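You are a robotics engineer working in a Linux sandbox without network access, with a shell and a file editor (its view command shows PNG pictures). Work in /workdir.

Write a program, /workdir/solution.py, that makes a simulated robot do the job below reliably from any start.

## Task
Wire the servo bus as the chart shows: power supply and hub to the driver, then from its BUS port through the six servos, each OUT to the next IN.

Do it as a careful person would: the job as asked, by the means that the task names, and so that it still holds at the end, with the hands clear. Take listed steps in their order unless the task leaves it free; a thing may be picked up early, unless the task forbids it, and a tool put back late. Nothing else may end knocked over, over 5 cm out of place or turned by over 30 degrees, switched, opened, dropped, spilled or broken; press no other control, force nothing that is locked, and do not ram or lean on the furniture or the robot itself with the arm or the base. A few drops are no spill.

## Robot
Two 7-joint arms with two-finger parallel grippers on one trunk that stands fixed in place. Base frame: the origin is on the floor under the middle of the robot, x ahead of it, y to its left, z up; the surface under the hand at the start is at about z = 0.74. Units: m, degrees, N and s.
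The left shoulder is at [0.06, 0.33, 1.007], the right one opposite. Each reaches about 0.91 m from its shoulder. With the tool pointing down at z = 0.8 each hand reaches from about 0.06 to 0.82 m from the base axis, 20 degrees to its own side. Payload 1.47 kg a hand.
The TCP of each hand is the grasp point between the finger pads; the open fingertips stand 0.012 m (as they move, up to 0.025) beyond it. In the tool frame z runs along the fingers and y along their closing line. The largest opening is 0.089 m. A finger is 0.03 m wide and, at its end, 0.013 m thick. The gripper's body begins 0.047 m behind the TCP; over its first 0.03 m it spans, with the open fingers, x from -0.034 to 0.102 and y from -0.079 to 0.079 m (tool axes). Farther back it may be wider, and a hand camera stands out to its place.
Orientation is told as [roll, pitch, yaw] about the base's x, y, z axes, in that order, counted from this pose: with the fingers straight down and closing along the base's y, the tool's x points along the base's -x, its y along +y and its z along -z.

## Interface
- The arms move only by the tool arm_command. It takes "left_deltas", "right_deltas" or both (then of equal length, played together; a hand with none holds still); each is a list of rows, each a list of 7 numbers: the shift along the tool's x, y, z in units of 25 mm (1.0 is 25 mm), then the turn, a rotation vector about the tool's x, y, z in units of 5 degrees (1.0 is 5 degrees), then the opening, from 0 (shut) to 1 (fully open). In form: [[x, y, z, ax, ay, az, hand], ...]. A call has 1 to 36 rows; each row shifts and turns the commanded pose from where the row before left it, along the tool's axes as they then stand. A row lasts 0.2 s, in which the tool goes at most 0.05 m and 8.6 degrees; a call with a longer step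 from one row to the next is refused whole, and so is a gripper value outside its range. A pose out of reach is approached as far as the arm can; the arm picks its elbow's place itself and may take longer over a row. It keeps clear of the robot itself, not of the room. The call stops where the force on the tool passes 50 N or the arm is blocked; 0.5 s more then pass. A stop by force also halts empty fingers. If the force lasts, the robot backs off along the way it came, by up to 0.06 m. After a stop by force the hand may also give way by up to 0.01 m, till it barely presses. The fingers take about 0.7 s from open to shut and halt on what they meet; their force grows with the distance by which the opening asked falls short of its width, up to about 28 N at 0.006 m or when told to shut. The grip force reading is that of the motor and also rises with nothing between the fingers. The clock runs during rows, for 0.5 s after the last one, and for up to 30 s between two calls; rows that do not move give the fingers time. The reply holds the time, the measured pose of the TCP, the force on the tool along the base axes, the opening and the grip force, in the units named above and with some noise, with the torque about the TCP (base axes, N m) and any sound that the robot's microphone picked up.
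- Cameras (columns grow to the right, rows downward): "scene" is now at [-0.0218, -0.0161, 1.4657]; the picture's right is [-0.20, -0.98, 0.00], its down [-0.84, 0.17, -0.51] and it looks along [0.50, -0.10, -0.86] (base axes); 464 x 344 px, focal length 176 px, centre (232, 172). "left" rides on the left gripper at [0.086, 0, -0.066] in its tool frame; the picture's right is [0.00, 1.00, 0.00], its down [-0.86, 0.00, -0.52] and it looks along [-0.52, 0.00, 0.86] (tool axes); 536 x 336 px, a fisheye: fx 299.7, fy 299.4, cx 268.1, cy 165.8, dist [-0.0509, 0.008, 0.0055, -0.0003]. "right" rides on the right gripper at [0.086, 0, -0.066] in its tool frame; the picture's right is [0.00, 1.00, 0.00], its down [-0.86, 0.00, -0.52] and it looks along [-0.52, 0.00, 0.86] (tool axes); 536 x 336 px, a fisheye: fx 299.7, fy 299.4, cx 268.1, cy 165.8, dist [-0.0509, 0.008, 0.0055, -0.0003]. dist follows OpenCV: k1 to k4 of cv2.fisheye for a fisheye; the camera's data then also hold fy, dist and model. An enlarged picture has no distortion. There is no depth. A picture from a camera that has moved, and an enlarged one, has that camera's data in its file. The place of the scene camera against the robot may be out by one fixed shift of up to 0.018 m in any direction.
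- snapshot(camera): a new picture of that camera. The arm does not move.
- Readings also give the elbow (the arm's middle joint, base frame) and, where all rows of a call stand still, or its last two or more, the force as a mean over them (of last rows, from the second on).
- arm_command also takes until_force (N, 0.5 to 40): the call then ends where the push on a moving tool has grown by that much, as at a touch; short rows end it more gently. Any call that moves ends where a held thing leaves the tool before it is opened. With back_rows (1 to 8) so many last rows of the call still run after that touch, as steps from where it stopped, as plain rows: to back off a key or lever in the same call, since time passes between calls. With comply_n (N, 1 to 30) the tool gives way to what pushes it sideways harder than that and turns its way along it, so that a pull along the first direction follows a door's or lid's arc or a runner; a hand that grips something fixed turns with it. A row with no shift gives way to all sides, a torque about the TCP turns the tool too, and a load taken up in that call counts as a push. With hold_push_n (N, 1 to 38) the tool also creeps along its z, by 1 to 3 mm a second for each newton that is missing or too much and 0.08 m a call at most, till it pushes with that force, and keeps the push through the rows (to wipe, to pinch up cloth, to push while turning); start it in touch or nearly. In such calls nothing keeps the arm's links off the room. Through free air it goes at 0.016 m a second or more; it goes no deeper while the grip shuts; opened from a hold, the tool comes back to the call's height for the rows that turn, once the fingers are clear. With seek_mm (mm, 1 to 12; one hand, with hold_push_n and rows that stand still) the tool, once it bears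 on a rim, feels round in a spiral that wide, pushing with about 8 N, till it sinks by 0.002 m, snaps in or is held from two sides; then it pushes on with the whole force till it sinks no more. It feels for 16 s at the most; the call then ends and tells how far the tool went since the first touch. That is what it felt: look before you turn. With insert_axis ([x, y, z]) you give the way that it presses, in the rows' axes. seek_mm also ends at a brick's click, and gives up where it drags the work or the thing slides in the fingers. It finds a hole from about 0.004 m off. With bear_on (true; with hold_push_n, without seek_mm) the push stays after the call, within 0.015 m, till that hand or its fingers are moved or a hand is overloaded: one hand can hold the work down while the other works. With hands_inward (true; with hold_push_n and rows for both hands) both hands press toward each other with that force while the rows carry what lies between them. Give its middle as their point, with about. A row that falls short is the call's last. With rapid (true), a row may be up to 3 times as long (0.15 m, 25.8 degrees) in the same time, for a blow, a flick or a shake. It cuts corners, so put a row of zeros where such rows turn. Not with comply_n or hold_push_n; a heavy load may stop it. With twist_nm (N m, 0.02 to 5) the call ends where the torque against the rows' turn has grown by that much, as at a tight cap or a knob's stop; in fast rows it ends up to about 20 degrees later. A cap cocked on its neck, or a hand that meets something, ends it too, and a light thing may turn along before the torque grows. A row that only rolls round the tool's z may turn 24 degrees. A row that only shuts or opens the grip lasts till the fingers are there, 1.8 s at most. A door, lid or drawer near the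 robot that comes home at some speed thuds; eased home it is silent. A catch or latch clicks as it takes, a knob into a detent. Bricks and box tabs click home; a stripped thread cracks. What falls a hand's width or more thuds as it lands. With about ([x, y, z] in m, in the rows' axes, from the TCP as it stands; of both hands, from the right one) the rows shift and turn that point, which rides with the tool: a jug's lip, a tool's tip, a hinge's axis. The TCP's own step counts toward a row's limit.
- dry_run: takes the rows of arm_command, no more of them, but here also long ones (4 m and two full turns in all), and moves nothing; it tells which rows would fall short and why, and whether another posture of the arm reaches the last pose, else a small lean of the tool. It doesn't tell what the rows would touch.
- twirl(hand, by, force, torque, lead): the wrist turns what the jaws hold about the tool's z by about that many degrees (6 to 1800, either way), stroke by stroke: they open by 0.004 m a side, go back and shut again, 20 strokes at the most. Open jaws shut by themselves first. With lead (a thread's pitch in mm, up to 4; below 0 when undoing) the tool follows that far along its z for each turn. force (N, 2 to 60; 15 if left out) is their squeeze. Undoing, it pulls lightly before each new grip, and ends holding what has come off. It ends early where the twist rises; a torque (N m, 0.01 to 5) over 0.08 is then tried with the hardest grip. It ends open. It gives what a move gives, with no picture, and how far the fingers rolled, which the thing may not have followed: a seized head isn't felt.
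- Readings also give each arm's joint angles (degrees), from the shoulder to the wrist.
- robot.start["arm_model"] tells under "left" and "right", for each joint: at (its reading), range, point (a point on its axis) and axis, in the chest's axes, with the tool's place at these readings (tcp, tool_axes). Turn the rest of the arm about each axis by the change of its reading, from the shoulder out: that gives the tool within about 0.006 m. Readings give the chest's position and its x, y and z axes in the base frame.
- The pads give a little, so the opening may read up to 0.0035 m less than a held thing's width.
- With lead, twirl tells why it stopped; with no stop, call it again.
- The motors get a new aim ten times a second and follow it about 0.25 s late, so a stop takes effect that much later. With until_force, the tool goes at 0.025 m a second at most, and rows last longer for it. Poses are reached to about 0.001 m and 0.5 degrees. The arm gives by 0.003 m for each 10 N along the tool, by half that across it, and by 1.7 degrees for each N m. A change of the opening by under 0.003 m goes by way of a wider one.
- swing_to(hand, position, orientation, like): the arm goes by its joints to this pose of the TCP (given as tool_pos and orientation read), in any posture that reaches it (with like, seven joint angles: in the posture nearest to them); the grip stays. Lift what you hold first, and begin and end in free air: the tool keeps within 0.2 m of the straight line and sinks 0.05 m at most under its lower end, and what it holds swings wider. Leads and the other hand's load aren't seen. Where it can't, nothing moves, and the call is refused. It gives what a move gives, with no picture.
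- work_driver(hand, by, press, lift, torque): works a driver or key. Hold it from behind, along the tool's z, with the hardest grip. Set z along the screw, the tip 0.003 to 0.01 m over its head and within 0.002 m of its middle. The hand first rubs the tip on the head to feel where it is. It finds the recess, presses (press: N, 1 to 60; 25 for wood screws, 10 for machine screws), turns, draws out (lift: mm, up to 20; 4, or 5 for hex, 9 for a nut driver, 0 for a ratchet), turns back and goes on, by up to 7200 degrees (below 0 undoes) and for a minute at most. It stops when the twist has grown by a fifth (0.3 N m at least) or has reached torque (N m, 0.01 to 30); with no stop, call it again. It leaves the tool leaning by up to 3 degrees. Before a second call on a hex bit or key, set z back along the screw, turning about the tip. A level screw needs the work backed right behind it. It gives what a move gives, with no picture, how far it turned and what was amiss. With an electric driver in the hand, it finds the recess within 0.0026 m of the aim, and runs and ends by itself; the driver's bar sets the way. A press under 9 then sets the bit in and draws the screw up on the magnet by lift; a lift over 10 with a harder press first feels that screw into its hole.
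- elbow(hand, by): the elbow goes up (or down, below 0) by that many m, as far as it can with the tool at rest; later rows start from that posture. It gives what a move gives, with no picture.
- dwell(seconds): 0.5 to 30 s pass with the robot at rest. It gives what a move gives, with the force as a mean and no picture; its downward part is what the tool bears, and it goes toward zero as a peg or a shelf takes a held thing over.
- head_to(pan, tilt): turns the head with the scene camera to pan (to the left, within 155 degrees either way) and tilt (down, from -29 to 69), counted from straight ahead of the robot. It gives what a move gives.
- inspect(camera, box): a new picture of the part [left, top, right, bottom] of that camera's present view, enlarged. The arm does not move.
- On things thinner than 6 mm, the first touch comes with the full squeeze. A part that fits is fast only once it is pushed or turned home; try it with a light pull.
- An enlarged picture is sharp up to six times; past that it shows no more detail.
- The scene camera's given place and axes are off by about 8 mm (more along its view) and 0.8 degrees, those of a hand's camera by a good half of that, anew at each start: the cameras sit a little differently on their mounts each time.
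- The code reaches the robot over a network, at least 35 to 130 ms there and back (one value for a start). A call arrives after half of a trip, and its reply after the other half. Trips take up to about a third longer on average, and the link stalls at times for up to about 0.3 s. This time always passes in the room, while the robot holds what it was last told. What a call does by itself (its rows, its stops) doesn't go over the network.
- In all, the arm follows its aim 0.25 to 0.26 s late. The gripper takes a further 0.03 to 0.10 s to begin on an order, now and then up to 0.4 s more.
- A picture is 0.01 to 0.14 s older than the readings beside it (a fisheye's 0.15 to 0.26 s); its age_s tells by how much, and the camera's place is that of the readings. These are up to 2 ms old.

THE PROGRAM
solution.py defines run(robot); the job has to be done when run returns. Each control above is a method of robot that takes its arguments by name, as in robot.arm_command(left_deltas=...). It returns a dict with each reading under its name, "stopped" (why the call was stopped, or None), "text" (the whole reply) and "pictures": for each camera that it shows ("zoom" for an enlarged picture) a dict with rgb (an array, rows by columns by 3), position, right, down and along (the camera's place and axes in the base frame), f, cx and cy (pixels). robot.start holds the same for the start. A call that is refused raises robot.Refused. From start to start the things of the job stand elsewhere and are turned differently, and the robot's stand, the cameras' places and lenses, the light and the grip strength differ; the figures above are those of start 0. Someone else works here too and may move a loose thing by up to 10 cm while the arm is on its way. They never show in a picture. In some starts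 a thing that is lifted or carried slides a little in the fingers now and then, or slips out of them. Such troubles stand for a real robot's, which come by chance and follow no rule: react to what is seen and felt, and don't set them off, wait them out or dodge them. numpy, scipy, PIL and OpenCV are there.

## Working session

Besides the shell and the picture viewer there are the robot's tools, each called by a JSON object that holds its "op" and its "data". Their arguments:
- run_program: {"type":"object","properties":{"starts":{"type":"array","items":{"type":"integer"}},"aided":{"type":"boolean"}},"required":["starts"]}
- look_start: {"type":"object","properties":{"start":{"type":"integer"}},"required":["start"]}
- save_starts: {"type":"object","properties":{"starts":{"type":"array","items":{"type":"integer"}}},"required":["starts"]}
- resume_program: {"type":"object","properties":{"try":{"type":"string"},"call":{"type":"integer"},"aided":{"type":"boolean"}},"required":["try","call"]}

Start 0 reads:
time: 0.0
left_tool_pos: [0.3686, 0.1323, 1.1126]
left_orientation: [0.0, 0.0, 0.0]
left_ft_force: [-0.3, 0.9, -0.4]
left_ft_torque: [0.0, 0.0, -0.02]
left_opening: 0.0888
left_grasp_force: 0.2
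left_joint angles: [62.8, -23.3, -23.3, 113.6, -9.0, 88.0, -138.4]
left_elbow: [0.0474, 0.4033, 1.2967]
right_tool_pos: [0.4407, -0.1414, 1.0501]
right_orientation: [0.0, 0.0, -0.1]
right_ft_force: [0.7, 0.2, 0.6]
right_ft_torque: [0.03, -0.02, 0.02]
right_opening: 0.0886
right_grasp_force: 0.1
right_joint angles: [83.5, -17.5, -49.8, 114.2, -13.6, 77.6, -141.9]
right_elbow: [0.0923, -0.3907, 1.3003]
chest position: [-0.0001, -0.0001, 1.0071]
chest axes: [[1.0, -0.0004, 0.0], [0.0004, 1.0, 0.0], [0.0, 0.0, 1.0]]
head pan, tilt: [-11.3, 59.4]
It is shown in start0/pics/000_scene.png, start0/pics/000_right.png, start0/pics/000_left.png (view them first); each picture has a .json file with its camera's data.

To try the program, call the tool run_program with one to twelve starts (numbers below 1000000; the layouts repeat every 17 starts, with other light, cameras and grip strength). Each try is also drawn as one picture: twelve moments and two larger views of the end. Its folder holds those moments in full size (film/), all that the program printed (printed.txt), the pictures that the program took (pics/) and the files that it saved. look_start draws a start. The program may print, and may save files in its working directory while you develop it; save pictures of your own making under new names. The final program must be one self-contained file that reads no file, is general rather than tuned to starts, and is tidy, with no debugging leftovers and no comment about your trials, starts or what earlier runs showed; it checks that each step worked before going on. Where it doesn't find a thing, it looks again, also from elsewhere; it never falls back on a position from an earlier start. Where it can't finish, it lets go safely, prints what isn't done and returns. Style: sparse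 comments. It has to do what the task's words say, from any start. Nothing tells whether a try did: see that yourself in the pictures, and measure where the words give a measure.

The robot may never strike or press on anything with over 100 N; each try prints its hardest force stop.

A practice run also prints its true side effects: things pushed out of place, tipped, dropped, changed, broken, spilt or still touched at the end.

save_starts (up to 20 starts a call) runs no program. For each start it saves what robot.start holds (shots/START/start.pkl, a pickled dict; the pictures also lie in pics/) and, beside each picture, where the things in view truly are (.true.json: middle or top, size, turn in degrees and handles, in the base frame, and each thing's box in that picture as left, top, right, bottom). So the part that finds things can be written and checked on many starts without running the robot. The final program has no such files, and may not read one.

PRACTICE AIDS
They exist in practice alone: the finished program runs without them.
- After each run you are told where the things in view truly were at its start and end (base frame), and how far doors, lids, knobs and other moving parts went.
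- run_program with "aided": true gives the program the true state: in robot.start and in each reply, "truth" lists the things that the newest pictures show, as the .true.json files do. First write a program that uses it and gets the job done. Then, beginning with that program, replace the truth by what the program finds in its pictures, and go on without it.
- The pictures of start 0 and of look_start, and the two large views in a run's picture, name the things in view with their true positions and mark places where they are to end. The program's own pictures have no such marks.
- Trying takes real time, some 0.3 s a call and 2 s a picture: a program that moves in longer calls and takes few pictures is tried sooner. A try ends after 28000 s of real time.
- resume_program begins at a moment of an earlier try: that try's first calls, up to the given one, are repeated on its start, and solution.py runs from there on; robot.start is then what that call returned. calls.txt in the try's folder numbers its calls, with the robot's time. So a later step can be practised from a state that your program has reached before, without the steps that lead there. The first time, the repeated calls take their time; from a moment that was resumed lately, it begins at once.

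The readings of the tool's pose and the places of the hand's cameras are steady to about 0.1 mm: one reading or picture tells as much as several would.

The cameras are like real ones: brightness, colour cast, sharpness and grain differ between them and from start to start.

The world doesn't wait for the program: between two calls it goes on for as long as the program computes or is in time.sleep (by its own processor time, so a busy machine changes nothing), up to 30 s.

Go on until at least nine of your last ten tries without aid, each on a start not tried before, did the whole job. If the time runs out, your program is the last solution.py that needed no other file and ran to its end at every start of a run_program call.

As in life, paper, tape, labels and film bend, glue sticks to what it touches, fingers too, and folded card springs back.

```bash
cd /workdir; ls -laR . | head -50; cat start0/pics/*.json; nproc; free -g; python3 -V; pip list 2>/dev/null
```

```text
.:
total 16
drwxr-xr-x  4 agent agent 4096 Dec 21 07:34 .
drwxr-xr-x 22 root  root  4096 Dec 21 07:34 ..
drwxr-xr-x  2 agent agent 4096 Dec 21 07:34 pics
drwxr-xr-x  3 agent agent 4096 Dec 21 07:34 start0

./pics:
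total 8
drwxr-xr-x 2 agent agent 4096 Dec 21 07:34 .
drwxr-xr-x 4 agent agent 4096 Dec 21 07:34 ..

./start0:
total 12
drwxr-xr-x 3 agent agent 4096 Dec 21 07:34 .
drwxr-xr-x 4 agent agent 4096 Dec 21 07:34 ..
drwxr-xr-x 2 agent agent 4096 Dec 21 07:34 pics

./start0/pics:
total 780
drwxr-xr-x 2 agent agent   4096 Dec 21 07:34 .
drwxr-xr-x 3 agent agent   4096 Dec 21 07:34 ..
-rw-r--r-- 1 agent agent    267 Jan  1  1970 000_left.json
-rw-r--r-- 1 agent agent 262841 Jan  1  1970 000_left.png
-rw-r--r-- 1 agent agent    271 Jan  1  1970 000_right.json
-rw-r--r-- 1 agent agent 284538 Jan  1  1970 000_right.png
-rw-r--r-- 1 agent agent    201 Jan  1  1970 000_scene.json
-rw-r--r-- 1 agent agent 222178 Jan  1  1970 000_scene.png
{"position": [0.2825, 0.132, 1.1796], "right": [0.0, 1.0, 0.0003], "down": [0.8563, -0.0001, 0.5165], "along": [0.5165, 0.0002, -0.8563], "f": 299.7, "cx": 268.1, "cy": 165.8, "fy": 299.4, "dist": [-0.0509, 0.008, 0.0055, -0.0003], "model": "fisheye", "age_s": 0.204}{"position": [0.3538, -0.1414, 1.116], "right": [0.0004, 1.0, 0.0004], "down": [0.8565, -0.0005, 0.5163], "along": [0.5163, 0.0002, -0.8565], "f": 299.7, "cx": 268.1, "cy": 165.8, "fy": 299.4, "dist": [-0.0509, 0.008, 0.0055, -0.0003], "model": "fisheye", "age_s": 0.174}{"position": [-0.0218, -0.0161, 1.4657], "right": [-0.1964, -0.9805, 0.0], "down": [-0.8441, 0.1691, -0.5089], "along": [0.4989, -0.0999, -0.8609], "f": 176.0, "cx": 232.0, "cy": 172.0, "age_s": 0.026}2
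               total        used        free      shared  buff/cache   available
Mem:               3           0           3           0           0           3
Swap:              0           0           0
Python 3.13.15
```

View /workdir/start0/pics/000_scene.png

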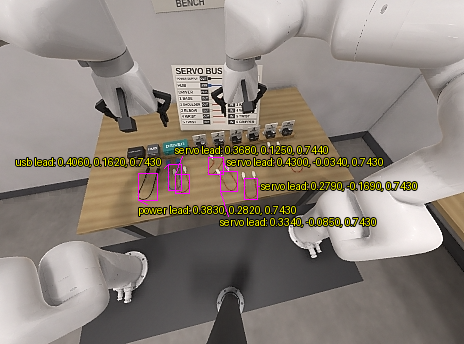

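View /workdir/start0/pics/000_right.png

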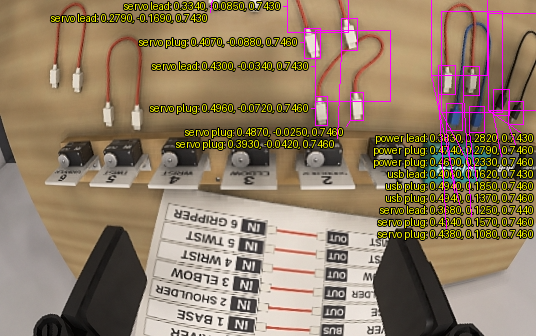

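View /workdir/start0/pics/000_left.png

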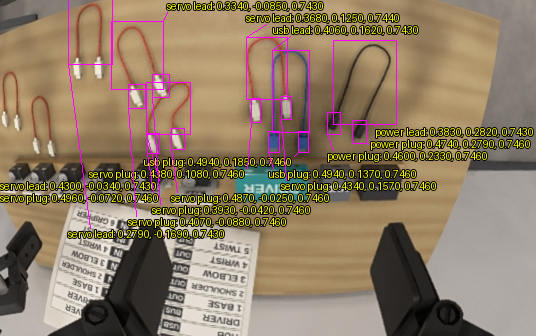

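{"op": "save_starts", "data": {"starts": [0,1,2,3,4,5,6,7,8,9,10,11,12,13,14,15,16]}}

```text
shots/0: start.pkl, pics/000_scene.true.json, pics/000_right.true.json, pics/000_left.true.json
shots/1: start.pkl, pics/000_scene.true.json, pics/000_right.true.json, pics/000_left.true.json
shots/2: start.pkl, pics/000_scene.true.json, pics/000_right.true.json, pics/000_left.true.json
shots/3: start.pkl, pics/000_scene.true.json, pics/000_right.true.json, pics/000_left.true.json
shots/4: start.pkl, pics/000_scene.true.json, pics/000_right.true.json, pics/000_left.true.json
shots/5: start.pkl, pics/000_scene.true.json, pics/000_right.true.json, pics/000_left.true.json
shots/6: start.pkl, pics/000_scene.true.json, pics/000_right.true.json, pics/000_left.true.json
shots/7: start.pkl, pics/000_scene.true.json, pics/000_right.true.json, pics/000_left.true.json
shots/8: start.pkl, pics/000_scene.true.json, pics/000_right.true.json, pics/000_left.true.json
shots/9: start.pkl, pics/000_scene.true.json, pics/000_right.true.json, pics/000_left.true.json
shots/10: start.pkl, pics/000_scene.true.json, pics/000_right.true.json, pics/000_left.true.json
shots/11: start.pkl, pics/000_scene.true.json, pics/000_right.true.json, pics/000_left.true.json
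shots/12: start.pkl, pics/000_scene.true.json, pics/000_right.true.json, pics/000_left.true.json
shots/13: start.pkl, pics/000_scene.true.json, pics/000_right.true.json, pics/000_left.true.json
shots/14: start.pkl, pics/000_scene.true.json, pics/000_right.true.json, pics/000_left.true.json
shots/15: start.pkl, pics/000_scene.true.json, pics/000_right.true.json, pics/000_left.true.json
shots/16: start.pkl, pics/000_scene.true.json, pics/000_right.true.json, pics/000_left.true.json
```

```bash
cd /workdir; python3 -c "
import numpy, scipy, cv2, PIL; print(numpy.__version__, scipy.__version__, cv2.__version__, PIL.__version__)
import pkgutil; print([m.name for m in pkgutil.iter_modules() if 'site-packages' in str(m.module_finder)])"; which gcc g++ cc
```

```text
2.3.5 1.16.1 4.12.0 12.3.0
['OpenGL', 'PIL', 'absl', 'etils', 'fsspec', 'glfw', 'importlib_resources', 'mujoco', 'numpy', 'scipy', 'typing_extensions', 'zipp']which: no gcc in (/usr/local/sbin:/usr/local/bin:/usr/sbin:/usr/bin:/sbin:/bin)
which: no g++ in (/usr/local/sbin:/usr/local/bin:/usr/sbin:/usr/bin:/sbin:/bin)
which: no cc in (/usr/local/sbin:/usr/local/bin:/usr/sbin:/usr/bin:/sbin:/bin)
```

```bash
cd /workdir; ls -R shots/0; for c in scene right left; do echo; echo == $c; cat shots/0/pics/000_$c.true.json; done; python3 -c "
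import pickle
d=pickle.load(open('shots/0/start.pkl','rb'))
for k,v in d.items():
    if k=='pictures':
        for c,p in v.items(): print(c,{a:(b if a!='rgb' else b.shape) for a,b in p.items()})
    else: print(k,repr(v))
"
```

```text
shots/0:
pics
start.pkl

shots/0/pics:
000_left.json
000_left.png
000_left.true.json
000_right.json
000_right.png
000_right.true.json
000_scene.json
000_scene.png
000_scene.true.json

== scene
{"time_s": 0.0, "things": [{"name": "power lead", "centre": [0.383, 0.282, 0.743], "corners": [[0.442, 0.238, 0.746], [0.456, 0.284, 0.746], [0.344, 0.317, 0.742], [0.33, 0.279, 0.742]], "top_z": 0.746, "box": [138, 173, 157, 200]}, {"name": "power plug", "centre": [0.474, 0.279, 0.746], "size": [0.013, 0.013, 0.04], "yaw": -107.0, "tilt": 90, "foot_top_z": [0.74, 0.753]}, {"name": "power plug", "centre": [0.46, 0.233, 0.746], "size": [0.013, 0.013, 0.04], "yaw": -107.0, "tilt": 90, "foot_top_z": [0.74, 0.753]}, {"name": "usb lead", "centre": [0.406, 0.162, 0.743], "corners": [[0.355, 0.142, 0.742], [0.475, 0.137, 0.746], [0.476, 0.185, 0.746], [0.353, 0.178, 0.742]], "top_z": 0.746, "box": [168, 164, 181, 190]}, {"name": "usb plug", "centre": [0.494, 0.185, 0.746], "size": [0.016, 0.012, 0.039], "yaw": -91.0, "tilt": 90, "foot_top_z": [0.74, 0.752]}, {"name": "usb plug", "centre": [0.494, 0.137, 0.746], "size": [0.016, 0.012, 0.039], "yaw": -91.0, "tilt": 90, "foot_top_z": [0.74, 0.752]}, {"name": "servo lead", "centre": [0.368, 0.125, 0.744], "corners": [[0.337, 0.104, 0.743], [0.421, 0.106, 0.746], [0.416, 0.154, 0.746], [0.329, 0.137, 0.746]], "top_z": 0.746, "box": [175, 174, 189, 193]}, {"name": "servo plug", "centre": [0.434, 0.157, 0.746], "size": [0.013, 0.012, 0.037], "yaw": -83.0, "tilt": 90, "foot_top_z": [0.74, 0.752]}, {"name": "servo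 plug", "centre": [0.438, 0.108, 0.746], "size": [0.013, 0.012, 0.037], "yaw": -83.0, "tilt": 90, "foot_top_z": [0.74, 0.752]}, {"name": "servo lead", "centre": [0.43, -0.034, 0.743], "corners": [[0.479, -0.075, 0.746], [0.47, -0.028, 0.746], [0.405, 0.005, 0.742], [0.393, -0.016, 0.742]], "top_z": 0.746, "box": [208, 157, 223, 174]}, {"name": "servo plug", "centre": [0.487, -0.025, 0.746], "size": [0.013, 0.012, 0.037], "yaw": -80.0, "tilt": 90, "foot_top_z": [0.74, 0.752]}, {"name": "servo plug", "centre": [0.496, -0.072, 0.746], "size": [0.013, 0.012, 0.037], "yaw": -80.0, "tilt": 90, "foot_top_z": [0.74, 0.752]}, {"name": "servo lead", "centre": [0.334, -0.085, 0.743], "corners": [[0.309, -0.111, 0.742], [0.39, -0.093, 0.746], [0.376, -0.047, 0.746], [0.293, -0.08, 0.742]], "top_z": 0.746, "box": [220, 171, 237, 191]}, {"name": "servo plug", "centre": [0.393, -0.042, 0.746], "size": [0.013, 0.012, 0.037], "yaw": -73.0, "tilt": 90, "foot_top_z": [0.74, 0.752]}, {"name": "servo plug", "centre": [0.407, -0.088, 0.746], "size": [0.013, 0.012, 0.037], "yaw": -73.0, "tilt": 90, "foot_top_z": [0.74, 0.752]}, {"name": "servo lead", "centre": [0.279, -0.169, 0.743], "corners": [[0.327, -0.199, 0.746], [0.333, -0.151, 0.746], [0.243, -0.148, 0.742], [0.245, -0.183, 0.742]], "top_z": 0.746, "box": [244, 178, 257, 199]}]}
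== right
{"time_s": 0.0, "things": [{"name": "power lead", "centre": [0.383, 0.282, 0.743], "corners": [[0.442, 0.238, 0.746], [0.456, 0.284, 0.746], [0.344, 0.317, 0.742], [0.33, 0.279, 0.742]], "top_z": 0.746, "box": [488, 13, 553, 110]}, {"name": "power plug", "centre": [0.474, 0.279, 0.746], "size": [0.013, 0.013, 0.04], "yaw": -107.0, "tilt": 90, "foot_top_z": [0.74, 0.753], "box": [508, 101, 523, 124]}, {"name": "power plug", "centre": [0.46, 0.233, 0.746], "size": [0.013, 0.013, 0.04], "yaw": -107.0, "tilt": 90, "foot_top_z": [0.74, 0.753], "box": [493, 89, 509, 115]}, {"name": "usb lead", "centre": [0.406, 0.162, 0.743], "corners": [[0.355, 0.142, 0.742], [0.475, 0.137, 0.746], [0.476, 0.185, 0.746], [0.353, 0.178, 0.742]], "top_z": 0.746, "box": [441, 11, 502, 112]}, {"name": "usb plug", "centre": [0.494, 0.185, 0.746], "size": [0.016, 0.012, 0.039], "yaw": -91.0, "tilt": 90, "foot_top_z": [0.74, 0.752], "box": [469, 106, 484, 132]}, {"name": "usb plug", "centre": [0.494, 0.137, 0.746], "size": [0.016, 0.012, 0.039], "yaw": -91.0, "tilt": 90, "foot_top_z": [0.74, 0.752], "box": [446, 103, 462, 130]}, {"name": "servo lead", "centre": [0.368, 0.125, 0.744], "corners": [[0.337, 0.104, 0.743], [0.421, 0.106, 0.746], [0.416, 0.154, 0.746], [0.329, 0.137, 0.746]], "top_z": 0.746, "box": [431, -6, 487, 75]}, {"name": "servo plug", "centre": [0.434, 0.157, 0.746], "size": [0.013, 0.012, 0.037], "yaw": -83.0, "tilt": 90, "foot_top_z": [0.74, 0.752], "box": [463, 66, 479, 95]}, {"name": "servo plug", "centre": [0.438, 0.108, 0.746], "size": [0.013, 0.012, 0.037], "yaw": -83.0, "tilt": 90, "foot_top_z": [0.74, 0.752], "box": [438, 65, 455, 94]}, {"name": "servo lead", "centre": [0.43, -0.034, 0.743], "corners": [[0.479, -0.075, 0.746], [0.47, -0.028, 0.746], [0.405, 0.005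, 0.742], [0.393, -0.016, 0.742]], "top_z": 0.746, "box": [315, 30, 390, 101]}, {"name": "servo plug", "centre": [0.487, -0.025, 0.746], "size": [0.013, 0.012, 0.037], "yaw": -80.0, "tilt": 90, "foot_top_z": [0.74, 0.752], "box": [350, 92, 363, 120]}, {"name": "servo plug", "centre": [0.496, -0.072, 0.746], "size": [0.013, 0.012, 0.037], "yaw": -80.0, "tilt": 90, "foot_top_z": [0.74, 0.752], "box": [315, 96, 327, 125]}, {"name": "servo lead", "centre": [0.334, -0.085, 0.743], "corners": [[0.309, -0.111, 0.742], [0.39, -0.093, 0.746], [0.376, -0.047, 0.746], [0.293, -0.08, 0.742]], "top_z": 0.746, "box": [287, -50, 348, 32]}, {"name": "servo plug", "centre": [0.393, -0.042, 0.746], "size": [0.013, 0.012, 0.037], "yaw": -73.0, "tilt": 90, "foot_top_z": [0.74, 0.752], "box": [341, 18, 357, 50]}, {"name": "servo plug", "centre": [0.407, -0.088, 0.746], "size": [0.013, 0.012, 0.037], "yaw": -73.0, "tilt": 90, "foot_top_z": [0.74, 0.752], "box": [304, 28, 320, 58]}, {"name": "servo lead", "centre": [0.279, -0.169, 0.743], "corners": [[0.327, -0.199, 0.746], [0.333, -0.151, 0.746], [0.243, -0.148, 0.742], [0.245, -0.183, 0.742]], "top_z": 0.746, "box": [214, -88, 267, -16]}]}
== left
{"time_s": 0.0, "things": [{"name": "power lead", "centre": [0.383, 0.282, 0.743], "corners": [[0.442, 0.238, 0.746], [0.456, 0.284, 0.746], [0.344, 0.317, 0.742], [0.33, 0.279, 0.742]], "top_z": 0.746, "box": [333, 40, 396, 124]}, {"name": "power plug", "centre": [0.474, 0.279, 0.746], "size": [0.013, 0.013, 0.04], "yaw": -107.0, "tilt": 90, "foot_top_z": [0.74, 0.753], "box": [352, 120, 366, 143]}, {"name": "power plug", "centre": [0.46, 0.233, 0.746], "size": [0.013, 0.013, 0.04], "yaw": -107.0, "tilt": 90, "foot_top_z": [0.74, 0.753], "box": [327, 112, 340, 134]}, {"name": "usb lead", "centre":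 [0.406, 0.162, 0.743], "corners": [[0.355, 0.142, 0.742], [0.475, 0.137, 0.746], [0.476, 0.185, 0.746], [0.353, 0.178, 0.742]], "top_z": 0.746, "box": [272, 50, 309, 132]}, {"name": "usb plug", "centre": [0.494, 0.185, 0.746], "size": [0.016, 0.012, 0.039], "yaw": -91.0, "tilt": 90, "foot_top_z": [0.74, 0.752], "box": [298, 131, 308, 152]}, {"name": "usb plug", "centre": [0.494, 0.137, 0.746], "size": [0.016, 0.012, 0.039], "yaw": -91.0, "tilt": 90, "foot_top_z": [0.74, 0.752], "box": [268, 131, 279, 152]}, {"name": "servo lead", "centre": [0.368, 0.125, 0.744], "corners": [[0.337, 0.104, 0.743], [0.421, 0.106, 0.746], [0.416, 0.154, 0.746], [0.329, 0.137, 0.746]], "top_z": 0.746, "box": [246, 37, 287, 99]}, {"name": "servo plug", "centre": [0.434, 0.157, 0.746], "size": [0.013, 0.012, 0.037], "yaw": -83.0, "tilt": 90, "foot_top_z": [0.74, 0.752], "box": [281, 96, 291, 119]}, {"name": "servo plug", "centre": [0.438, 0.108, 0.746], "size": [0.013, 0.012, 0.037], "yaw": -83.0, "tilt": 90, "foot_top_z": [0.74, 0.752], "box": [251, 98, 260, 122]}, {"name": "servo lead", "centre": [0.43, -0.034, 0.743], "corners": [[0.479, -0.075, 0.746], [0.47, -0.028, 0.746], [0.405, 0.005, 0.742], [0.393, -0.016, 0.742]], "top_z": 0.746, "box": [146, 82, 190, 134]}, {"name": "servo plug", "centre": [0.487, -0.025, 0.746], "size": [0.013, 0.012, 0.037], "yaw": -80.0, "tilt": 90, "foot_top_z": [0.74, 0.752], "box": [171, 128, 184, 149]}, {"name": "servo plug", "centre": [0.496, -0.072, 0.746], "size": [0.013, 0.012, 0.037], "yaw": -80.0, "tilt": 90, "foot_top_z": [0.74, 0.752], "box": [147, 133, 159, 153]}, {"name": "servo lead", "centre": [0.334, -0.085, 0.743], "corners": [[0.309, -0.111, 0.742], [0.39, -0.093, 0.746], [0.376, -0.047, 0.746], [0.293, -0.08, 0.742]], "top_z": 0.746, "box":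 [111, 21, 163, 89]}, {"name": "servo plug", "centre": [0.393, -0.042, 0.746], "size": [0.013, 0.012, 0.037], "yaw": -73.0, "tilt": 90, "foot_top_z": [0.74, 0.752], "box": [152, 74, 169, 97]}, {"name": "servo plug", "centre": [0.407, -0.088, 0.746], "size": [0.013, 0.012, 0.037], "yaw": -73.0, "tilt": 90, "foot_top_z": [0.74, 0.752], "box": [128, 84, 145, 108]}, {"name": "servo lead", "centre": [0.279, -0.169, 0.743], "corners": [[0.327, -0.199, 0.746], [0.333, -0.151, 0.746], [0.243, -0.148, 0.742], [0.245, -0.183, 0.742]], "top_z": 0.746, "box": [68, -2, 112, 64]}]}stopped None
text 'time: 0.0\nleft_tool_pos: [0.3686, 0.1323, 1.1126]\nleft_orientation: [0.0, 0.0, 0.0]\nleft_ft_force: [-0.3, 0.9, -0.4]\nleft_ft_torque: [0.0, 0.0, -0.02]\nleft_opening: 0.0888\nleft_grasp_force: 0.2\nleft_joint angles: [62.8, -23.3, -23.3, 113.6, -9.0, 88.0, -138.4]\nleft_elbow: [0.0474, 0.4033, 1.2967]\nright_tool_pos: [0.4407, -0.1414, 1.0501]\nright_orientation: [0.0, 0.0, -0.1]\nright_ft_force: [0.7, 0.2, 0.6]\nright_ft_torque: [0.03, -0.02, 0.02]\nright_opening: 0.0886\nright_grasp_force: 0.1\nright_joint angles: [83.5, -17.5, -49.8, 114.2, -13.6, 77.6, -141.9]\nright_elbow: [0.0923, -0.3907, 1.3003]\nchest position: [-0.0001, -0.0001, 1.0071]\nchest axes: [[1.0, -0.0004, 0.0], [0.0004, 1.0, 0.0], [0.0, 0.0, 1.0]]\nhead pan, tilt: [-11.3, 59.4]'
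time 0.0
left_tool_pos [0.3686, 0.1323, 1.1126]
left_orientation [0.0, 0.0, 0.0]
left_ft_force [-0.3, 0.9, -0.4]
left_ft_torque [0.0, 0.0, -0.02]
left_opening 0.0888
left_grasp_force 0.2
left_joint angles [62.8, -23.3, -23.3, 113.6, -9.0, 88.0, -138.4]
left_elbow [0.0474, 0.4033, 1.2967]
right_tool_pos [0.4407, -0.1414, 1.0501]
right_orientation [0.0, 0.0, -0.1]
right_ft_force [0.7, 0.2, 0.6]
right_ft_torque [0.03, -0.02, 0.02]
right_opening 0.0886
right_grasp_force 0.1
right_joint angles [83.5, -17.5, -49.8, 114.2, -13.6, 77.6, -141.9]
right_elbow [0.0923, -0.3907, 1.3003]
chest position [-0.0001, -0.0001, 1.0071]
chest axes [[1.0, -0.0004, 0.0], [0.0004, 1.0, 0.0], [0.0, 0.0, 1.0]]
head pan, tilt [-11.3, 59.4]
scene {'position': array([-0.0218, -0.0161,  1.4657]), 'right': array([-0.1964, -0.9805,  0.    ]), 'down': array([-0.8441,  0.1691, -0.5089]), 'along': array([ 0.4989, -0.0999, -0.8609]), 'f': 176.0, 'cx': 232.0, 'cy': 172.0, 'age_s': 0.026, 'rgb': (344, 464, 3)}
right {'position': array([ 0.3538, -0.1414,  1.116 ]), 'right': array([4.e-04, 1.e+00, 4.e-04]), 'down': array([ 8.565e-01, -5.000e-04,  5.163e-01]), 'along': array([ 5.163e-01,  2.000e-04, -8.565e-01]), 'f': 299.7, 'cx': 268.1, 'cy': 165.8, 'fy': 299.4, 'dist': array([-0.0509,  0.008 ,  0.0055, -0.0003]), 'model': 'fisheye', 'age_s': 0.174, 'rgb': (336, 536, 3)}
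left {'position': array([0.2825, 0.132 , 1.1796]), 'right': array([0.e+00, 1.e+00, 3.e-04]), 'down': array([ 8.563e-01, -1.000e-04,  5.165e-01]), 'along': array([ 5.165e-01,  2.000e-04, -8.563e-01]), 'f': 299.7, 'cx': 268.1, 'cy': 165.8, 'fy': 299.4, 'dist': array([-0.0509,  0.008 ,  0.0055, -0.0003]), 'model': 'fisheye', 'age_s': 0.204, 'rgb': (336, 536, 3)}
arm_model {'left': {'at': [62.84, -23.28, -23.25, 113.64, -8.98, 87.96, -138.4], 'range': [[-175.0, 175.0], [-116.0, 118.0], [-175.0, 175.0], [-3.0, 181.0], [-175.0, 175.0], [-95.0, 178.0], [-175.0, 175.0]], 'point': [[0.06, 0.33, 0.0], [0.06, 0.33, 0.0], [0.0071, 0.433, 0.2691], [0.0458, 0.4031, 0.2882], [0.3117, 0.1829, 0.3525], [0.3117, 0.1829, 0.3525], [0.3685, 0.1324, 0.2555]], 'axis': [[0.0, 0.0, -1.0], [0.8898, 0.4564, 0.0], [0.1804, -0.3517, -0.9186], [0.652, 0.742, -0.156], [-0.747, 0.6639, 0.0357], [0.6643, 0.7475, 0.0], [0.0, -0.0001, 1.0]], 'slides': [False, False, False, False, False, False, False], 'tcp': [0.3685, 0.1325, 0.1057], 'tool_axes': [[-1.0, 0.0004, 0.0], [0.0004, 1.0, 0.0001], [0.0, 0.0001, -1.0]]}, 'right': {'at': [83.53, -17.48, -49.78, 114.2, -13.57, 77.63, -141.92], 'range': [[-175.0, 175.0], [-116.0, 118.0], [-175.0, 175.0], [-3.0, 181.0], [-175.0, 175.0], [-95.0, 178.0], [-175.0, 175.0]], 'point': [[0.06, -0.33, 0.0], [0.06, -0.33, 0.0], [0.0501, -0.4174, 0.2795], [0.0936, -0.3898, 0.2897], [0.3809, -0.188, 0.2899], [0.3809, -0.188, 0.2899], [0.4408, -0.1411, 0.1929]], 'axis': [[0.0, 0.0, 1.0], [-0.9936, 0.1127, 0.0], [-0.0338, -0.2984, 0.9538], [-0.5596, 0.7964, 0.2293], [0.7692, 0.6021, -0.2142], [-0.6164, 0.7874, 0.0001], [0.0, 0.0001, -1.0]], 'slides': [False, False, False, False, False, False, False], 'tcp': [0.4408, -0.1411, 0.0431], 'tool_axes': [[-1.0, 0.0005, 0.0], [0.0005, 1.0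, 0.0001], [0.0, 0.0001, -1.0]]}}
```

```bash
cd /workdir; mkdir -p tmp; python3 -c "
import pickle, numpy as np, cv2, json
ims=[]
for s in range(17):
    d=pickle.load(open(f'shots/{s}/start.pkl','rb'))
    ims.append(d['pictures'])
    print(s,d['left_tool_pos'],d['right_tool_pos'],d['left_orientation'],d['right_orientation'],d['chest position'],d['head pan, tilt'],d['pictures']['scene']['position'], d['pictures']['scene']['f'], d['pictures']['left']['f'],d['pictures']['right']['f'])
for k in range(3):
    rows=[]
    for r in range(2):
        rows.append(np.hstack([ims[min(k*6+r*3+c,16)]['scene']['rgb'] for c in range(3)]))
    cv2.imwrite(f'tmp/sc{k}.png',np.vstack(rows)[:,:,::-1])
"
```

```text
0 [0.3686, 0.1323, 1.1126] [0.4407, -0.1414, 1.0501] [0.0, 0.0, 0.0] [0.0, 0.0, -0.1] [-0.0001, -0.0001, 1.0071] [-11.3, 59.4] [-0.0218 -0.0161  1.4657] 176.0 299.7 299.7
1 [0.3729, 0.1196, 1.1187] [0.4315, -0.1676, 1.0372] [0.0, 0.0, 0.0] [0.0, 0.0, -0.1] [-0.0001, -0.0, 1.007] [-6.4, 48.9] [-0.0059 -0.0109  1.4822] 193.2 299.7 299.7
2 [0.4364, 0.1538, 1.056] [0.3602, -0.1538, 1.0922] [0.0, 0.0, 0.0] [0.0, 0.0, 0.0] [-0.0001, 0.0002, 1.0069] [-5.1, 57.8] [-0.018  -0.0075  1.4681] 220.6 299.7 299.7
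3 [0.3766, 0.1066, 1.0964] [0.3867, -0.2543, 1.0663] [0.0, 0.0, 0.0] [0.0, 0.0, 0.0] [-0.0001, 0.0001, 1.0071] [-15.7, 58.1] [-0.0213 -0.0227  1.4676] 197.7 299.7 299.7
4 [0.4979, 0.3553, 1.0389] [0.3882, -0.0511, 1.0751] [0.0, 0.0, -0.1] [0.0, 0.0, -0.1] [-0.0001, 0.0001, 1.0071] [1.3, 50.3] [-0.0072  0.0021  1.4798] 196.9 299.7 299.7
5 [0.4126, 0.2097, 1.0546] [0.3564, -0.162, 1.0928] [0.0, 0.0, 0.0] [0.0, 0.0, 0.0] [-0.0, 0.0, 1.0069] [-0.6, 51.6] [-8.8000e-03 -1.0000e-03  1.4777e+00] 200.1 299.7 299.7
6 [0.369, 0.1309, 1.0745] [0.4403, -0.2291, 1.0763] [0.0, 0.0, 0.0] [0.0, 0.0, -0.1] [-0.0001, -0.0, 1.007] [-6.3, 50.8] [-0.0084 -0.0104  1.479 ] 179.6 299.7 299.7
7 [0.4452, 0.1265, 1.013] [0.4264, -0.2629, 1.121] [0.0, 0.0, 0.0] [0.0, 0.0, 0.0] [-0.0, 0.0, 1.0072] [-8.9, 56.8] [-0.0172 -0.0132  1.4696] 221.1 299.7 299.7
8 [0.3355, 0.2017, 1.1209] [0.4415, -0.1388, 1.0211] [0.0, 0.0, 0.0] [0.0, 0.0, 0.0] [0.0001, 0.0001, 1.0071] [-6.7, 58.3] [-0.0191 -0.0097  1.4673] 177.1 299.7 299.7
9 [0.4121, 0.2659, 1.0915] [0.385, -0.0708, 1.1098] [0.0, 0.0, -0.1] [0.0, 0.0, -0.1] [0.0001, -0.0, 1.007] [1.9, 57.4] [-0.0171  0.0028  1.4687] 232.6 299.7 299.7
10 [0.46, 0.0514, 0.991] [0.4033, -0.2271, 1.0841] [0.0, 0.0, 0.0] [0.0, 0.0, 0.0] [0.0, 0.0001, 1.0069] [-9.4, 57.0] [-0.0177 -0.0139  1.4693] 172.9 299.7 299.7
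11 [0.4353, 0.1568, 1.0118] [0.3667, -0.1377, 1.075] [0.0, 0.0, 0.0] [0.0, 0.0, 0.0] [0.0, -0.0, 1.0071] [-1.6, 48.6] [-0.005  -0.0027  1.4826] 235.1 299.7 299.7
12 [0.4438, 0.1311, 1.0582] [0.4203, -0.1935, 1.0226] [0.0, 0.0, 0.0] [0.0, 0.0, 0.0] [0.0003, 0.0001, 1.0069] [-12.9, 58.0] [-0.0201 -0.0187  1.4678] 229.9 299.7 299.7
13 [0.4073, 0.2199, 1.0632] [0.444, -0.1302, 1.0397] [0.0, -0.1, 0.0] [0.0, 0.0, 0.0] [0.0002, 0.0001, 1.0069] [-3.1, 54.9] [-0.0136 -0.0047  1.4723] 178.8 299.7 299.7
14 [0.4253, 0.1828, 1.0237] [0.435, -0.2393, 1.1038] [0.0, 0.0, 0.0] [0.0, 0.0, -0.1] [0.0001, -0.0, 1.0071] [-8.4, 49.1] [-0.0066 -0.0141  1.4818] 216.7 299.7 299.7
15 [0.3574, 0.1602, 1.1076] [0.4074, -0.2194, 1.0386] [0.0, 0.0, 0.0] [0.0, 0.0, -0.1] [-0.0001, 0.0002, 1.0071] [-0.9, 56.1] [-1.5200e-02 -1.4000e-03  1.4706e+00] 215.1 299.7 299.7
16 [0.3493, 0.1769, 1.1044] [0.4348, -0.1584, 1.0131] [0.0, 0.0, 0.0] [0.0, 0.0, 0.0] [-0.0001, 0.0001, 1.007] [-7.3, 49.5] [-0.0068 -0.0122  1.4812] 190.8 299.7 299.7
```

View /workdir/tmp/sc0.png

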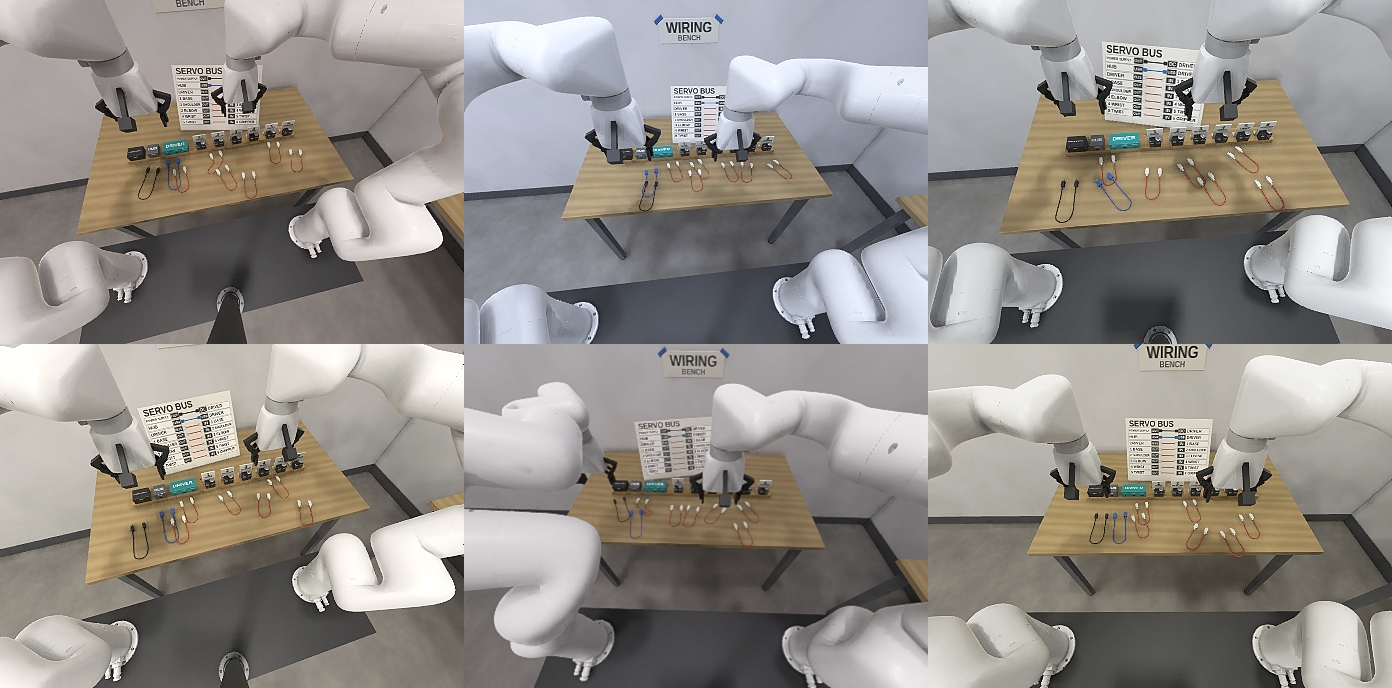

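```bash
cd /workdir; cat > solution.py <<'EOF'
import numpy as np, cv2, pickle
from scipy.spatial.transform import Rotation as Rot
R0 = np.diag([-1.0, 1.0, -1.0])
def rpy2R(o): return Rot.from_euler('xyz', o, degrees=True).as_matrix() @ R0
def R2rpy(R): return Rot.from_matrix(R @ R0.T).as_euler('xyz', degrees=True)
class A:
    def __init__(s, robot): s.r=robot; s.last=robot.start; s.n=0
    def pose(s,h): return np.array(s.last[h+'_tool_pos']), rpy2R(s.last[h+'_orientation'])
    def move(s,h,p,R,g=1.0,**kw):
        p0,Rc=s.pose(h); p=np.array(p,float)
        rv=Rot.from_matrix(Rc.T@R).as_rotvec()
        n=int(max(1,np.ceil(np.linalg.norm(p-p0)/0.04),np.ceil(np.degrees(np.linalg.norm(rv))/8)))
        rows=[]
        for i in range(n):
            rows.append([*(Rc.T@(p-p0)/n/0.025),*(np.degrees(rv)/n/5),g])
            Rc=Rc@Rot.from_rotvec(rv/n).as_matrix()
        s.last=s.r.arm_command(**{h+'_deltas':[[float(x) for x in r] for r in rows]},**kw)
        print(s.last['text'], list(s.last['pictures']))
        return s.last
def run(robot):
    a=A(robot)
    a.move('left',[0.35,0.45,1.1],rpy2R([0,0,0]))
    a.move('right',[0.35,-0.45,1.1],rpy2R([0,0,0]))
    r=robot.snapshot(camera='scene'); print(r['text'],r.keys())
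    r=robot.inspect(camera='scene',box=[160,55,280,145]); print(r['text'],{k:(v if k!='rgb' else v.shape) for k,v in r['pictures']['zoom'].items()})
    r=robot.inspect(camera='scene',box=[120,115,220,190])
    r=robot.inspect(camera='scene',box=[210,105,310,180])
    a.move('left',[0.47,0.2,0.88],rpy2R([0,0,0]))
    r=robot.snapshot(camera='left')
    r=robot.inspect(camera='left',box=[168,100,368,230]); print(r['text'],{k:(v if k!='rgb' else v.shape) for k,v in r['pictures']['zoom'].items()})
    a.move('left',[0.50,0.17,0.80],rpy2R([0,-20,0]))
    r=robot.snapshot(camera='left')
    a.move('left',[0.50,0.27,0.80],rpy2R([0,-20,0]))
    r=robot.snapshot(camera='left')
    a.move('left',[0.50,0.03,0.80],rpy2R([0,-20,0]))
    r=robot.snapshot(camera='left')
EOF
```

```text
(no output)
```

{"op": "run_program", "data": {"starts": [0], "aided": true}}

```text
start 0: the program ran to its end; ended at 14 s after 15 calls; force stops 0; side effects: none; picture: runs/002_start0/film.png
truly, at the start (base frame, m): power lead middle [0.383, 0.282, 0.743]; power plug middle [0.474, 0.279, 0.746], turned -107.0 degrees; power plug middle [0.46, 0.233, 0.746], turned -107.0 degrees; usb lead middle [0.406, 0.162, 0.743]; usb plug middle [0.494, 0.185, 0.746], turned -91.0 degrees; usb plug middle [0.494, 0.137, 0.746], turned -91.0 degrees; servo lead middle [0.368, 0.125, 0.744]; servo plug middle [0.434, 0.157, 0.746], turned -83.0 degrees; servo plug middle [0.438, 0.108, 0.746], turned -83.0 degrees; servo lead middle [0.43, -0.034, 0.743]; servo plug middle [0.487, -0.025, 0.746], turned -80.0 degrees; servo plug middle [0.496, -0.072, 0.746], turned -80.0 degrees; servo lead middle [0.334, -0.085, 0.743]; servo plug middle [0.393, -0.042, 0.746], turned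 -73.0 degrees; servo plug middle [0.407, -0.088, 0.746], turned -73.0 degrees; servo lead middle [0.279, -0.169, 0.743]
truly, at the end (base frame, m): power lead middle [0.383, 0.282, 0.743]; power plug middle [0.474, 0.279, 0.746], turned -107.0 degrees; power plug middle [0.46, 0.233, 0.746], turned -107.0 degrees; usb lead middle [0.406, 0.162, 0.743]; usb plug middle [0.494, 0.185, 0.746], turned -91.0 degrees; usb plug middle [0.494, 0.137, 0.746], turned -91.0 degrees; servo lead middle [0.368, 0.125, 0.744]; servo plug middle [0.434, 0.157, 0.746], turned -83.0 degrees; servo plug middle [0.438, 0.108, 0.746], turned -83.0 degrees; servo lead middle [0.43, -0.034, 0.743]; servo plug middle [0.487, -0.025, 0.746], turned -80.0 degrees; servo plug middle [0.496, -0.072, 0.746], turned -80.0 degrees; servo lead middle [0.334, -0.085, 0.743]; servo plug middle [0.393, -0.042, 0.746], turned -73.0 degrees; servo plug middle [0.407, -0.088, 0.746], turned -73.0 degrees; servo lead middle [0.279, -0.169, 0.743]
 'f': 753.0, 'cx': 268.1, 'cy': 270.0, 'age_s': 0.203, 'rgb': (536, 536, 3)}
time: 10.2
left_tool_pos: [0.5003, 0.1702, 0.8012]
left_orientation: [-0.1, -20.1, 0.1]
left_ft_force: [0.3, -0.4, 0.9]
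left_ft_torque: [0.02, 0.01, 0.04]
left_opening: 0.0888
left_grasp_force: 0.0
left_joint angles: [75.2, 16.1, -49.1, 144.4, 20.0, 7.5, -170.3]
left_elbow: [0.129, 0.2285, 1.2801]
right_tool_pos: [0.3511, -0.448, 1.1013]
right_orientation: [0.0, 0.0, 0.0]
right_ft_force: [0.9, 0.2, 0.1]
right_ft_torque: [-0.01, 0.02, -0.02]
right_opening: 0.0886
right_grasp_force: 0.0
right_joint angles: [57.1, -57.0, -42.6, 120.3, -36.0, 104.9, -160.1]
right_elbow: [-0.0307, -0.5411, 1.1968]
left joints allow a turn about the tool's z of: [50.0, -360.0]
chest position: [-0.0001, -0.0001, 1.0071]
chest axes: [[1.0, 0.0, 0.0], [0.0, 1.0, 0.0], [0.0, 0.0, 1.0]]
head pan, tilt: [-11.3, 59.4] []
time: 11.7
left_tool_pos: [0.4977, 0.2704, 0.7995]
left_orientation: [-0.1, -20.2, 0.0]
left_ft_force: [0.4, 0.2, 0.8]
left_ft_torque: [0.02, 0.01, -0.03]
left_opening: 0.0888
left_grasp_force: 0.1
left_joint angles: [45.0, 7.7, -34.2, 151.3, 8.4, 2.5, -176.5]
left_elbow: [0.1387, 0.2947, 1.2898]
right_tool_pos: [0.3515, -0.4476, 1.1014]
right_orientation: [0.0, 0.0, 0.0]
right_ft_force: [-0.8, -0.2, 0.7]
right_ft_torque: [-0.02, 0.0, -0.02]
right_opening: 0.0886
right_grasp_force: 0.0
right_joint angles: [57.1, -56.9, -42.6, 120.2, -36.0, 104.9, -160.1]
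right_elbow: [-0.0307, -0.5411, 1.1968]
left joints allow a turn about the tool's z of: [30.0, -360.0]
chest position: [-0.0001, 0.0, 1.0071]
chest axes: [[1.0, 0.0001, 0.0], [-0.0001, 1.0, 0.0], [0.0, 0.0, 1.0]]
head pan, tilt: [-11.3, 59.4] []
time: 13.9
left_tool_pos: [0.5045, 0.0305, 0.802]
left_orientation: [0.1, -19.7, 0.1]
left_ft_force: [0.3, -0.1, -0.1]
left_ft_torque: [-0.04, 0.03, -0.04]
left_opening: 0.0888
left_grasp_force: 0.0
left_joint angles: [66.9, 22.6, -30.5, 128.1, -4.7, 17.0, -135.8]
left_elbow: [0.1439, 0.1999, 1.2614]
right_tool_pos: [0.3516, -0.4478, 1.1014]
right_orientation: [0.0, 0.0, 0.0]
right_ft_force: [0.6, -0.4, -0.3]
right_ft_torque: [0.0, 0.07, -0.01]
right_opening: 0.0886
right_grasp_force: 0.1
right_joint angles: [57.1, -56.9, -42.6, 120.2, -36.0, 104.9, -160.1]
right_elbow: [-0.0307, -0.5411, 1.1968]
left joints allow a turn about the tool's z of: [60.0, -360.0]
chest position: [0.0001, -0.0001, 1.0071]
chest axes: [[1.0, 0.0, -0.0002], [0.0, 1.0, 0.0], [0.0002, 0.0, 1.0]]
head pan, tilt: [-11.3, 59.4] []
```

```bash
cd /workdir; ls -R runs/002_start0; head -c 3000 runs/002_start0/printed.txt; cat runs/002_start0/calls.txt | cut -c1-200
```

```text
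runs/002_start0:
calls.txt
film
film.png
pics
printed.txt
solution.py

runs/002_start0/film:
00_0s.png
01_0s.png
02_6s.png
03_6s.png
04_6s.png
05_6s.png
06_6s.png
07_12s.png
08_12s.png
09_12s.png
10_14s.png
11_14s.png

runs/002_start0/pics:
000_left.json
000_left.png
000_right.json
000_right.png
000_scene.json
000_scene.png
004_scene.json
004_scene.png
005_zoom.json
005_zoom.png
006_zoom.json
006_zoom.png
007_zoom.json
007_zoom.png
009_left.json
009_left.png
010_zoom.json
010_zoom.png
012_left.json
012_left.png
015_left.json
015_left.png
017_left.json
017_left.png
time: 2.3
left_tool_pos: [0.3514, 0.4489, 1.0985]
left_orientation: [-0.2, -0.1, -0.1]
left_ft_force: [0.5, -1.1, 0.9]
left_ft_torque: [0.06, -0.05, 0.0]
left_opening: 0.0888
left_grasp_force: 0.1
left_joint angles: [50.9, -52.9, -41.9, 121.3, -32.7, 101.0, -164.7]
left_elbow: [-0.046, 0.5129, 1.2145]
right_tool_pos: [0.4408, -0.1416, 1.05]
right_orientation: [0.0, 0.0, -0.1]
right_ft_force: [0.3, -0.3, -0.4]
right_ft_torque: [0.02, 0.03, -0.02]
right_opening: 0.0886
right_grasp_force: 0.2
right_joint angles: [83.5, -17.5, -49.8, 114.2, -13.6, 77.6, -141.9]
right_elbow: [0.0923, -0.391, 1.2962]
left joints allow a turn about the tool's z of: [60.0, -360.0]
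chest position: [-0.0001, -0.0002, 1.0071]
chest axes: [[1.0, 0.0, 0.0], [0.0, 1.0, 0.0001], [0.0, -0.0001, 1.0]]
head pan, tilt: [-11.3, 59.4] []
time: 5.5
left_tool_pos: [0.3514, 0.449, 1.0987]
left_orientation: [0.0, 0.0, 0.0]
left_ft_force: [-0.2, -0.2, 0.0]
left_ft_torque: [0.0, 0.03, -0.01]
left_opening: 0.0888
left_grasp_force: 0.1
left_joint angles: [50.9, -52.7, -41.8, 121.3, -32.7, 101.1, -164.7]
left_elbow: [-0.0448, 0.5143, 1.2183]
right_tool_pos: [0.3512, -0.448, 1.1015]
right_orientation: [0.0, 0.0, -0.1]
right_ft_force: [0.4, 0.6, -0.5]
right_ft_torque: [-0.06, 0.0, 0.02]
right_opening: 0.0886
right_grasp_force: 0.1
right_joint angles: [57.1, -56.9, -42.6, 120.2, -36.0, 105.0, -160.1]
right_elbow: [-0.0307, -0.5411, 1.1968]
right joints allow a turn about the tool's z of: [360.0, -60.0]
chest position: [-0.0001, -0.0001, 1.0071]
chest axes: [[1.0, 0.0, 0.0], [0.0, 1.0, 0.0], [0.0, 0.0, 1.0]]
head pan, tilt: [-11.3, 59.4] []
taken dict_keys(['stopped', 'text', 'taken', 'truth', 'pictures'])
3.82 times; it has an f, cx and cy of its own {'position': array([-0.0218, -0.0161,  1.4657]), 'right': array([-0.196 , -0.9806,  0.    ]), 'down': array([-0.8442,  0.1687, -0.5088]), 'along': array([ 0.499 , -0.0997, -0.8609]), 'f': 672.6, 'cx': 277.9, 'cy': 447.2, 'age_s': 0.029, 'rgb': (344, 464, 3)}
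time: 8.7
left_tool_pos: [0.4693, 0.2006, 0.8797]
left_orientation: [0.1, 0.2, 0.0]
left_ft_force: [0.0, 0.9, 0.1]
left_ft_torque: [-0.03, -0.03, 0.02]
left_opening: 0.0888
left_grasp_force: 0.0
left_joint angles: [98.3, -4.1, -80.3, 133.1, -5.6, 48.0, -158.2]
left_elbow: [0.1131, 0.335, 1.2991]
right_tool_pos: [0.3511, -0.4481, 1.1014]
right_orientation: [0.0, 0.0, -0.1]
right_ft_force: [0.1, 0.4, 0.3]
right_ft_torque: [0.01, 0.01, 0.03]
right_opening: 0.0886
right_grasp_force: 0.1
right_joint angles: [57.1, -56.9, -42.6, 120.2, -36.0, 104.9, -160.1]
right_elbow: [-0.0307, -0.5411, 1.1968]
left joints allow a turn about the tool's z of: [50.0, -330.0]
chest position: [-0.0001, -0.0001, 1.0071]
chest axes: [[1.0, -0.0001, 0.0], [0.0001, 1.0, -0.0001], [0.0, 0.0001, 1.0]]
head pan, tilt: [-11.3, 59.4] []
2.51 times; it has an f, cx and cy of its own {'position': array([0.3835, 0.2002, 0.947 ]), 'right': array([-9.0e-04,  1.0e+00,  1.4e-03]), 'down': array([0.8575, 0.    , 0.5145]), 'along': array1 2.3 s arm_command
2 5.5 s arm_command
3 5.6 s snapshot
4 5.7 s inspect
5 5.8 s inspect
6 6.0 s inspect
7 8.7 s arm_command
8 8.8 s snapshot
9 8.9 s inspect
10 10.2 s arm_command
11 10.3 s snapshot
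12 11.7 s arm_command
13 11.8 s snapshot
14 13.9 s arm_command
15 14.0 s snapshot
```

View /workdir/runs/002_start0/film.png

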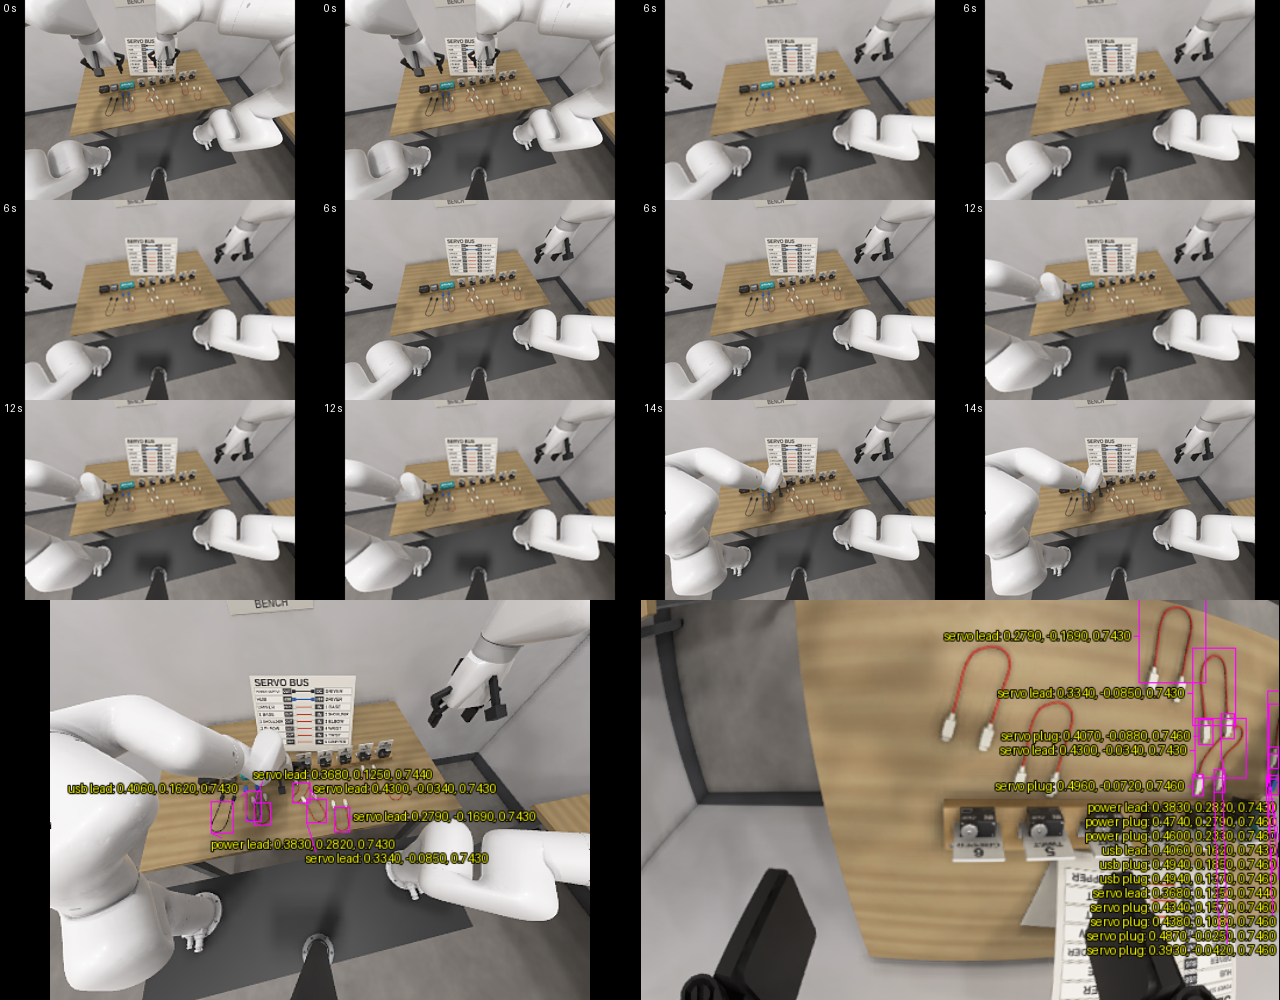

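```bash
cd /workdir; cat > mont.py <<'EOF'
import sys, cv2, numpy as np
def mont(files, out, cols=2, scale=1.0, rot=False):
    ims=[cv2.imread(f) if isinstance(f,str) else f for f in files]
    if rot: ims=[i[::-1,::-1].copy() for i in ims]
    ims=[cv2.resize(i,None,fx=scale,fy=scale,interpolation=cv2.INTER_CUBIC) for i in ims]
    h=max(i.shape[0] for i in ims); w=max(i.shape[1] for i in ims)
    rows=(len(ims)+cols-1)//cols
    M=np.zeros((rows*h,cols*w,3),np.uint8)
    for k,i in enumerate(ims):
        M[k//cols*h:k//cols*h+i.shape[0],k%cols*w:k%cols*w+i.shape[1]]=i
    cv2.imwrite(out,M)
if __name__=='__main__':
    mont(sys.argv[5:],sys.argv[1],int(sys.argv[2]),float(sys.argv[3]),int(sys.argv[4]))
EOF
P=runs/002_start0/pics; python3 mont.py tmp/a.png 2 1.5 0 $P/004_scene.png $P/005_zoom.png $P/006_zoom.png $P/007_zoom.png;  python3 mont.py tmp/b.png 2 1.5 1 $P/009_left.png $P/012_left.png $P/015_left.png $P/017_left.png
```

```text
(no output)
```

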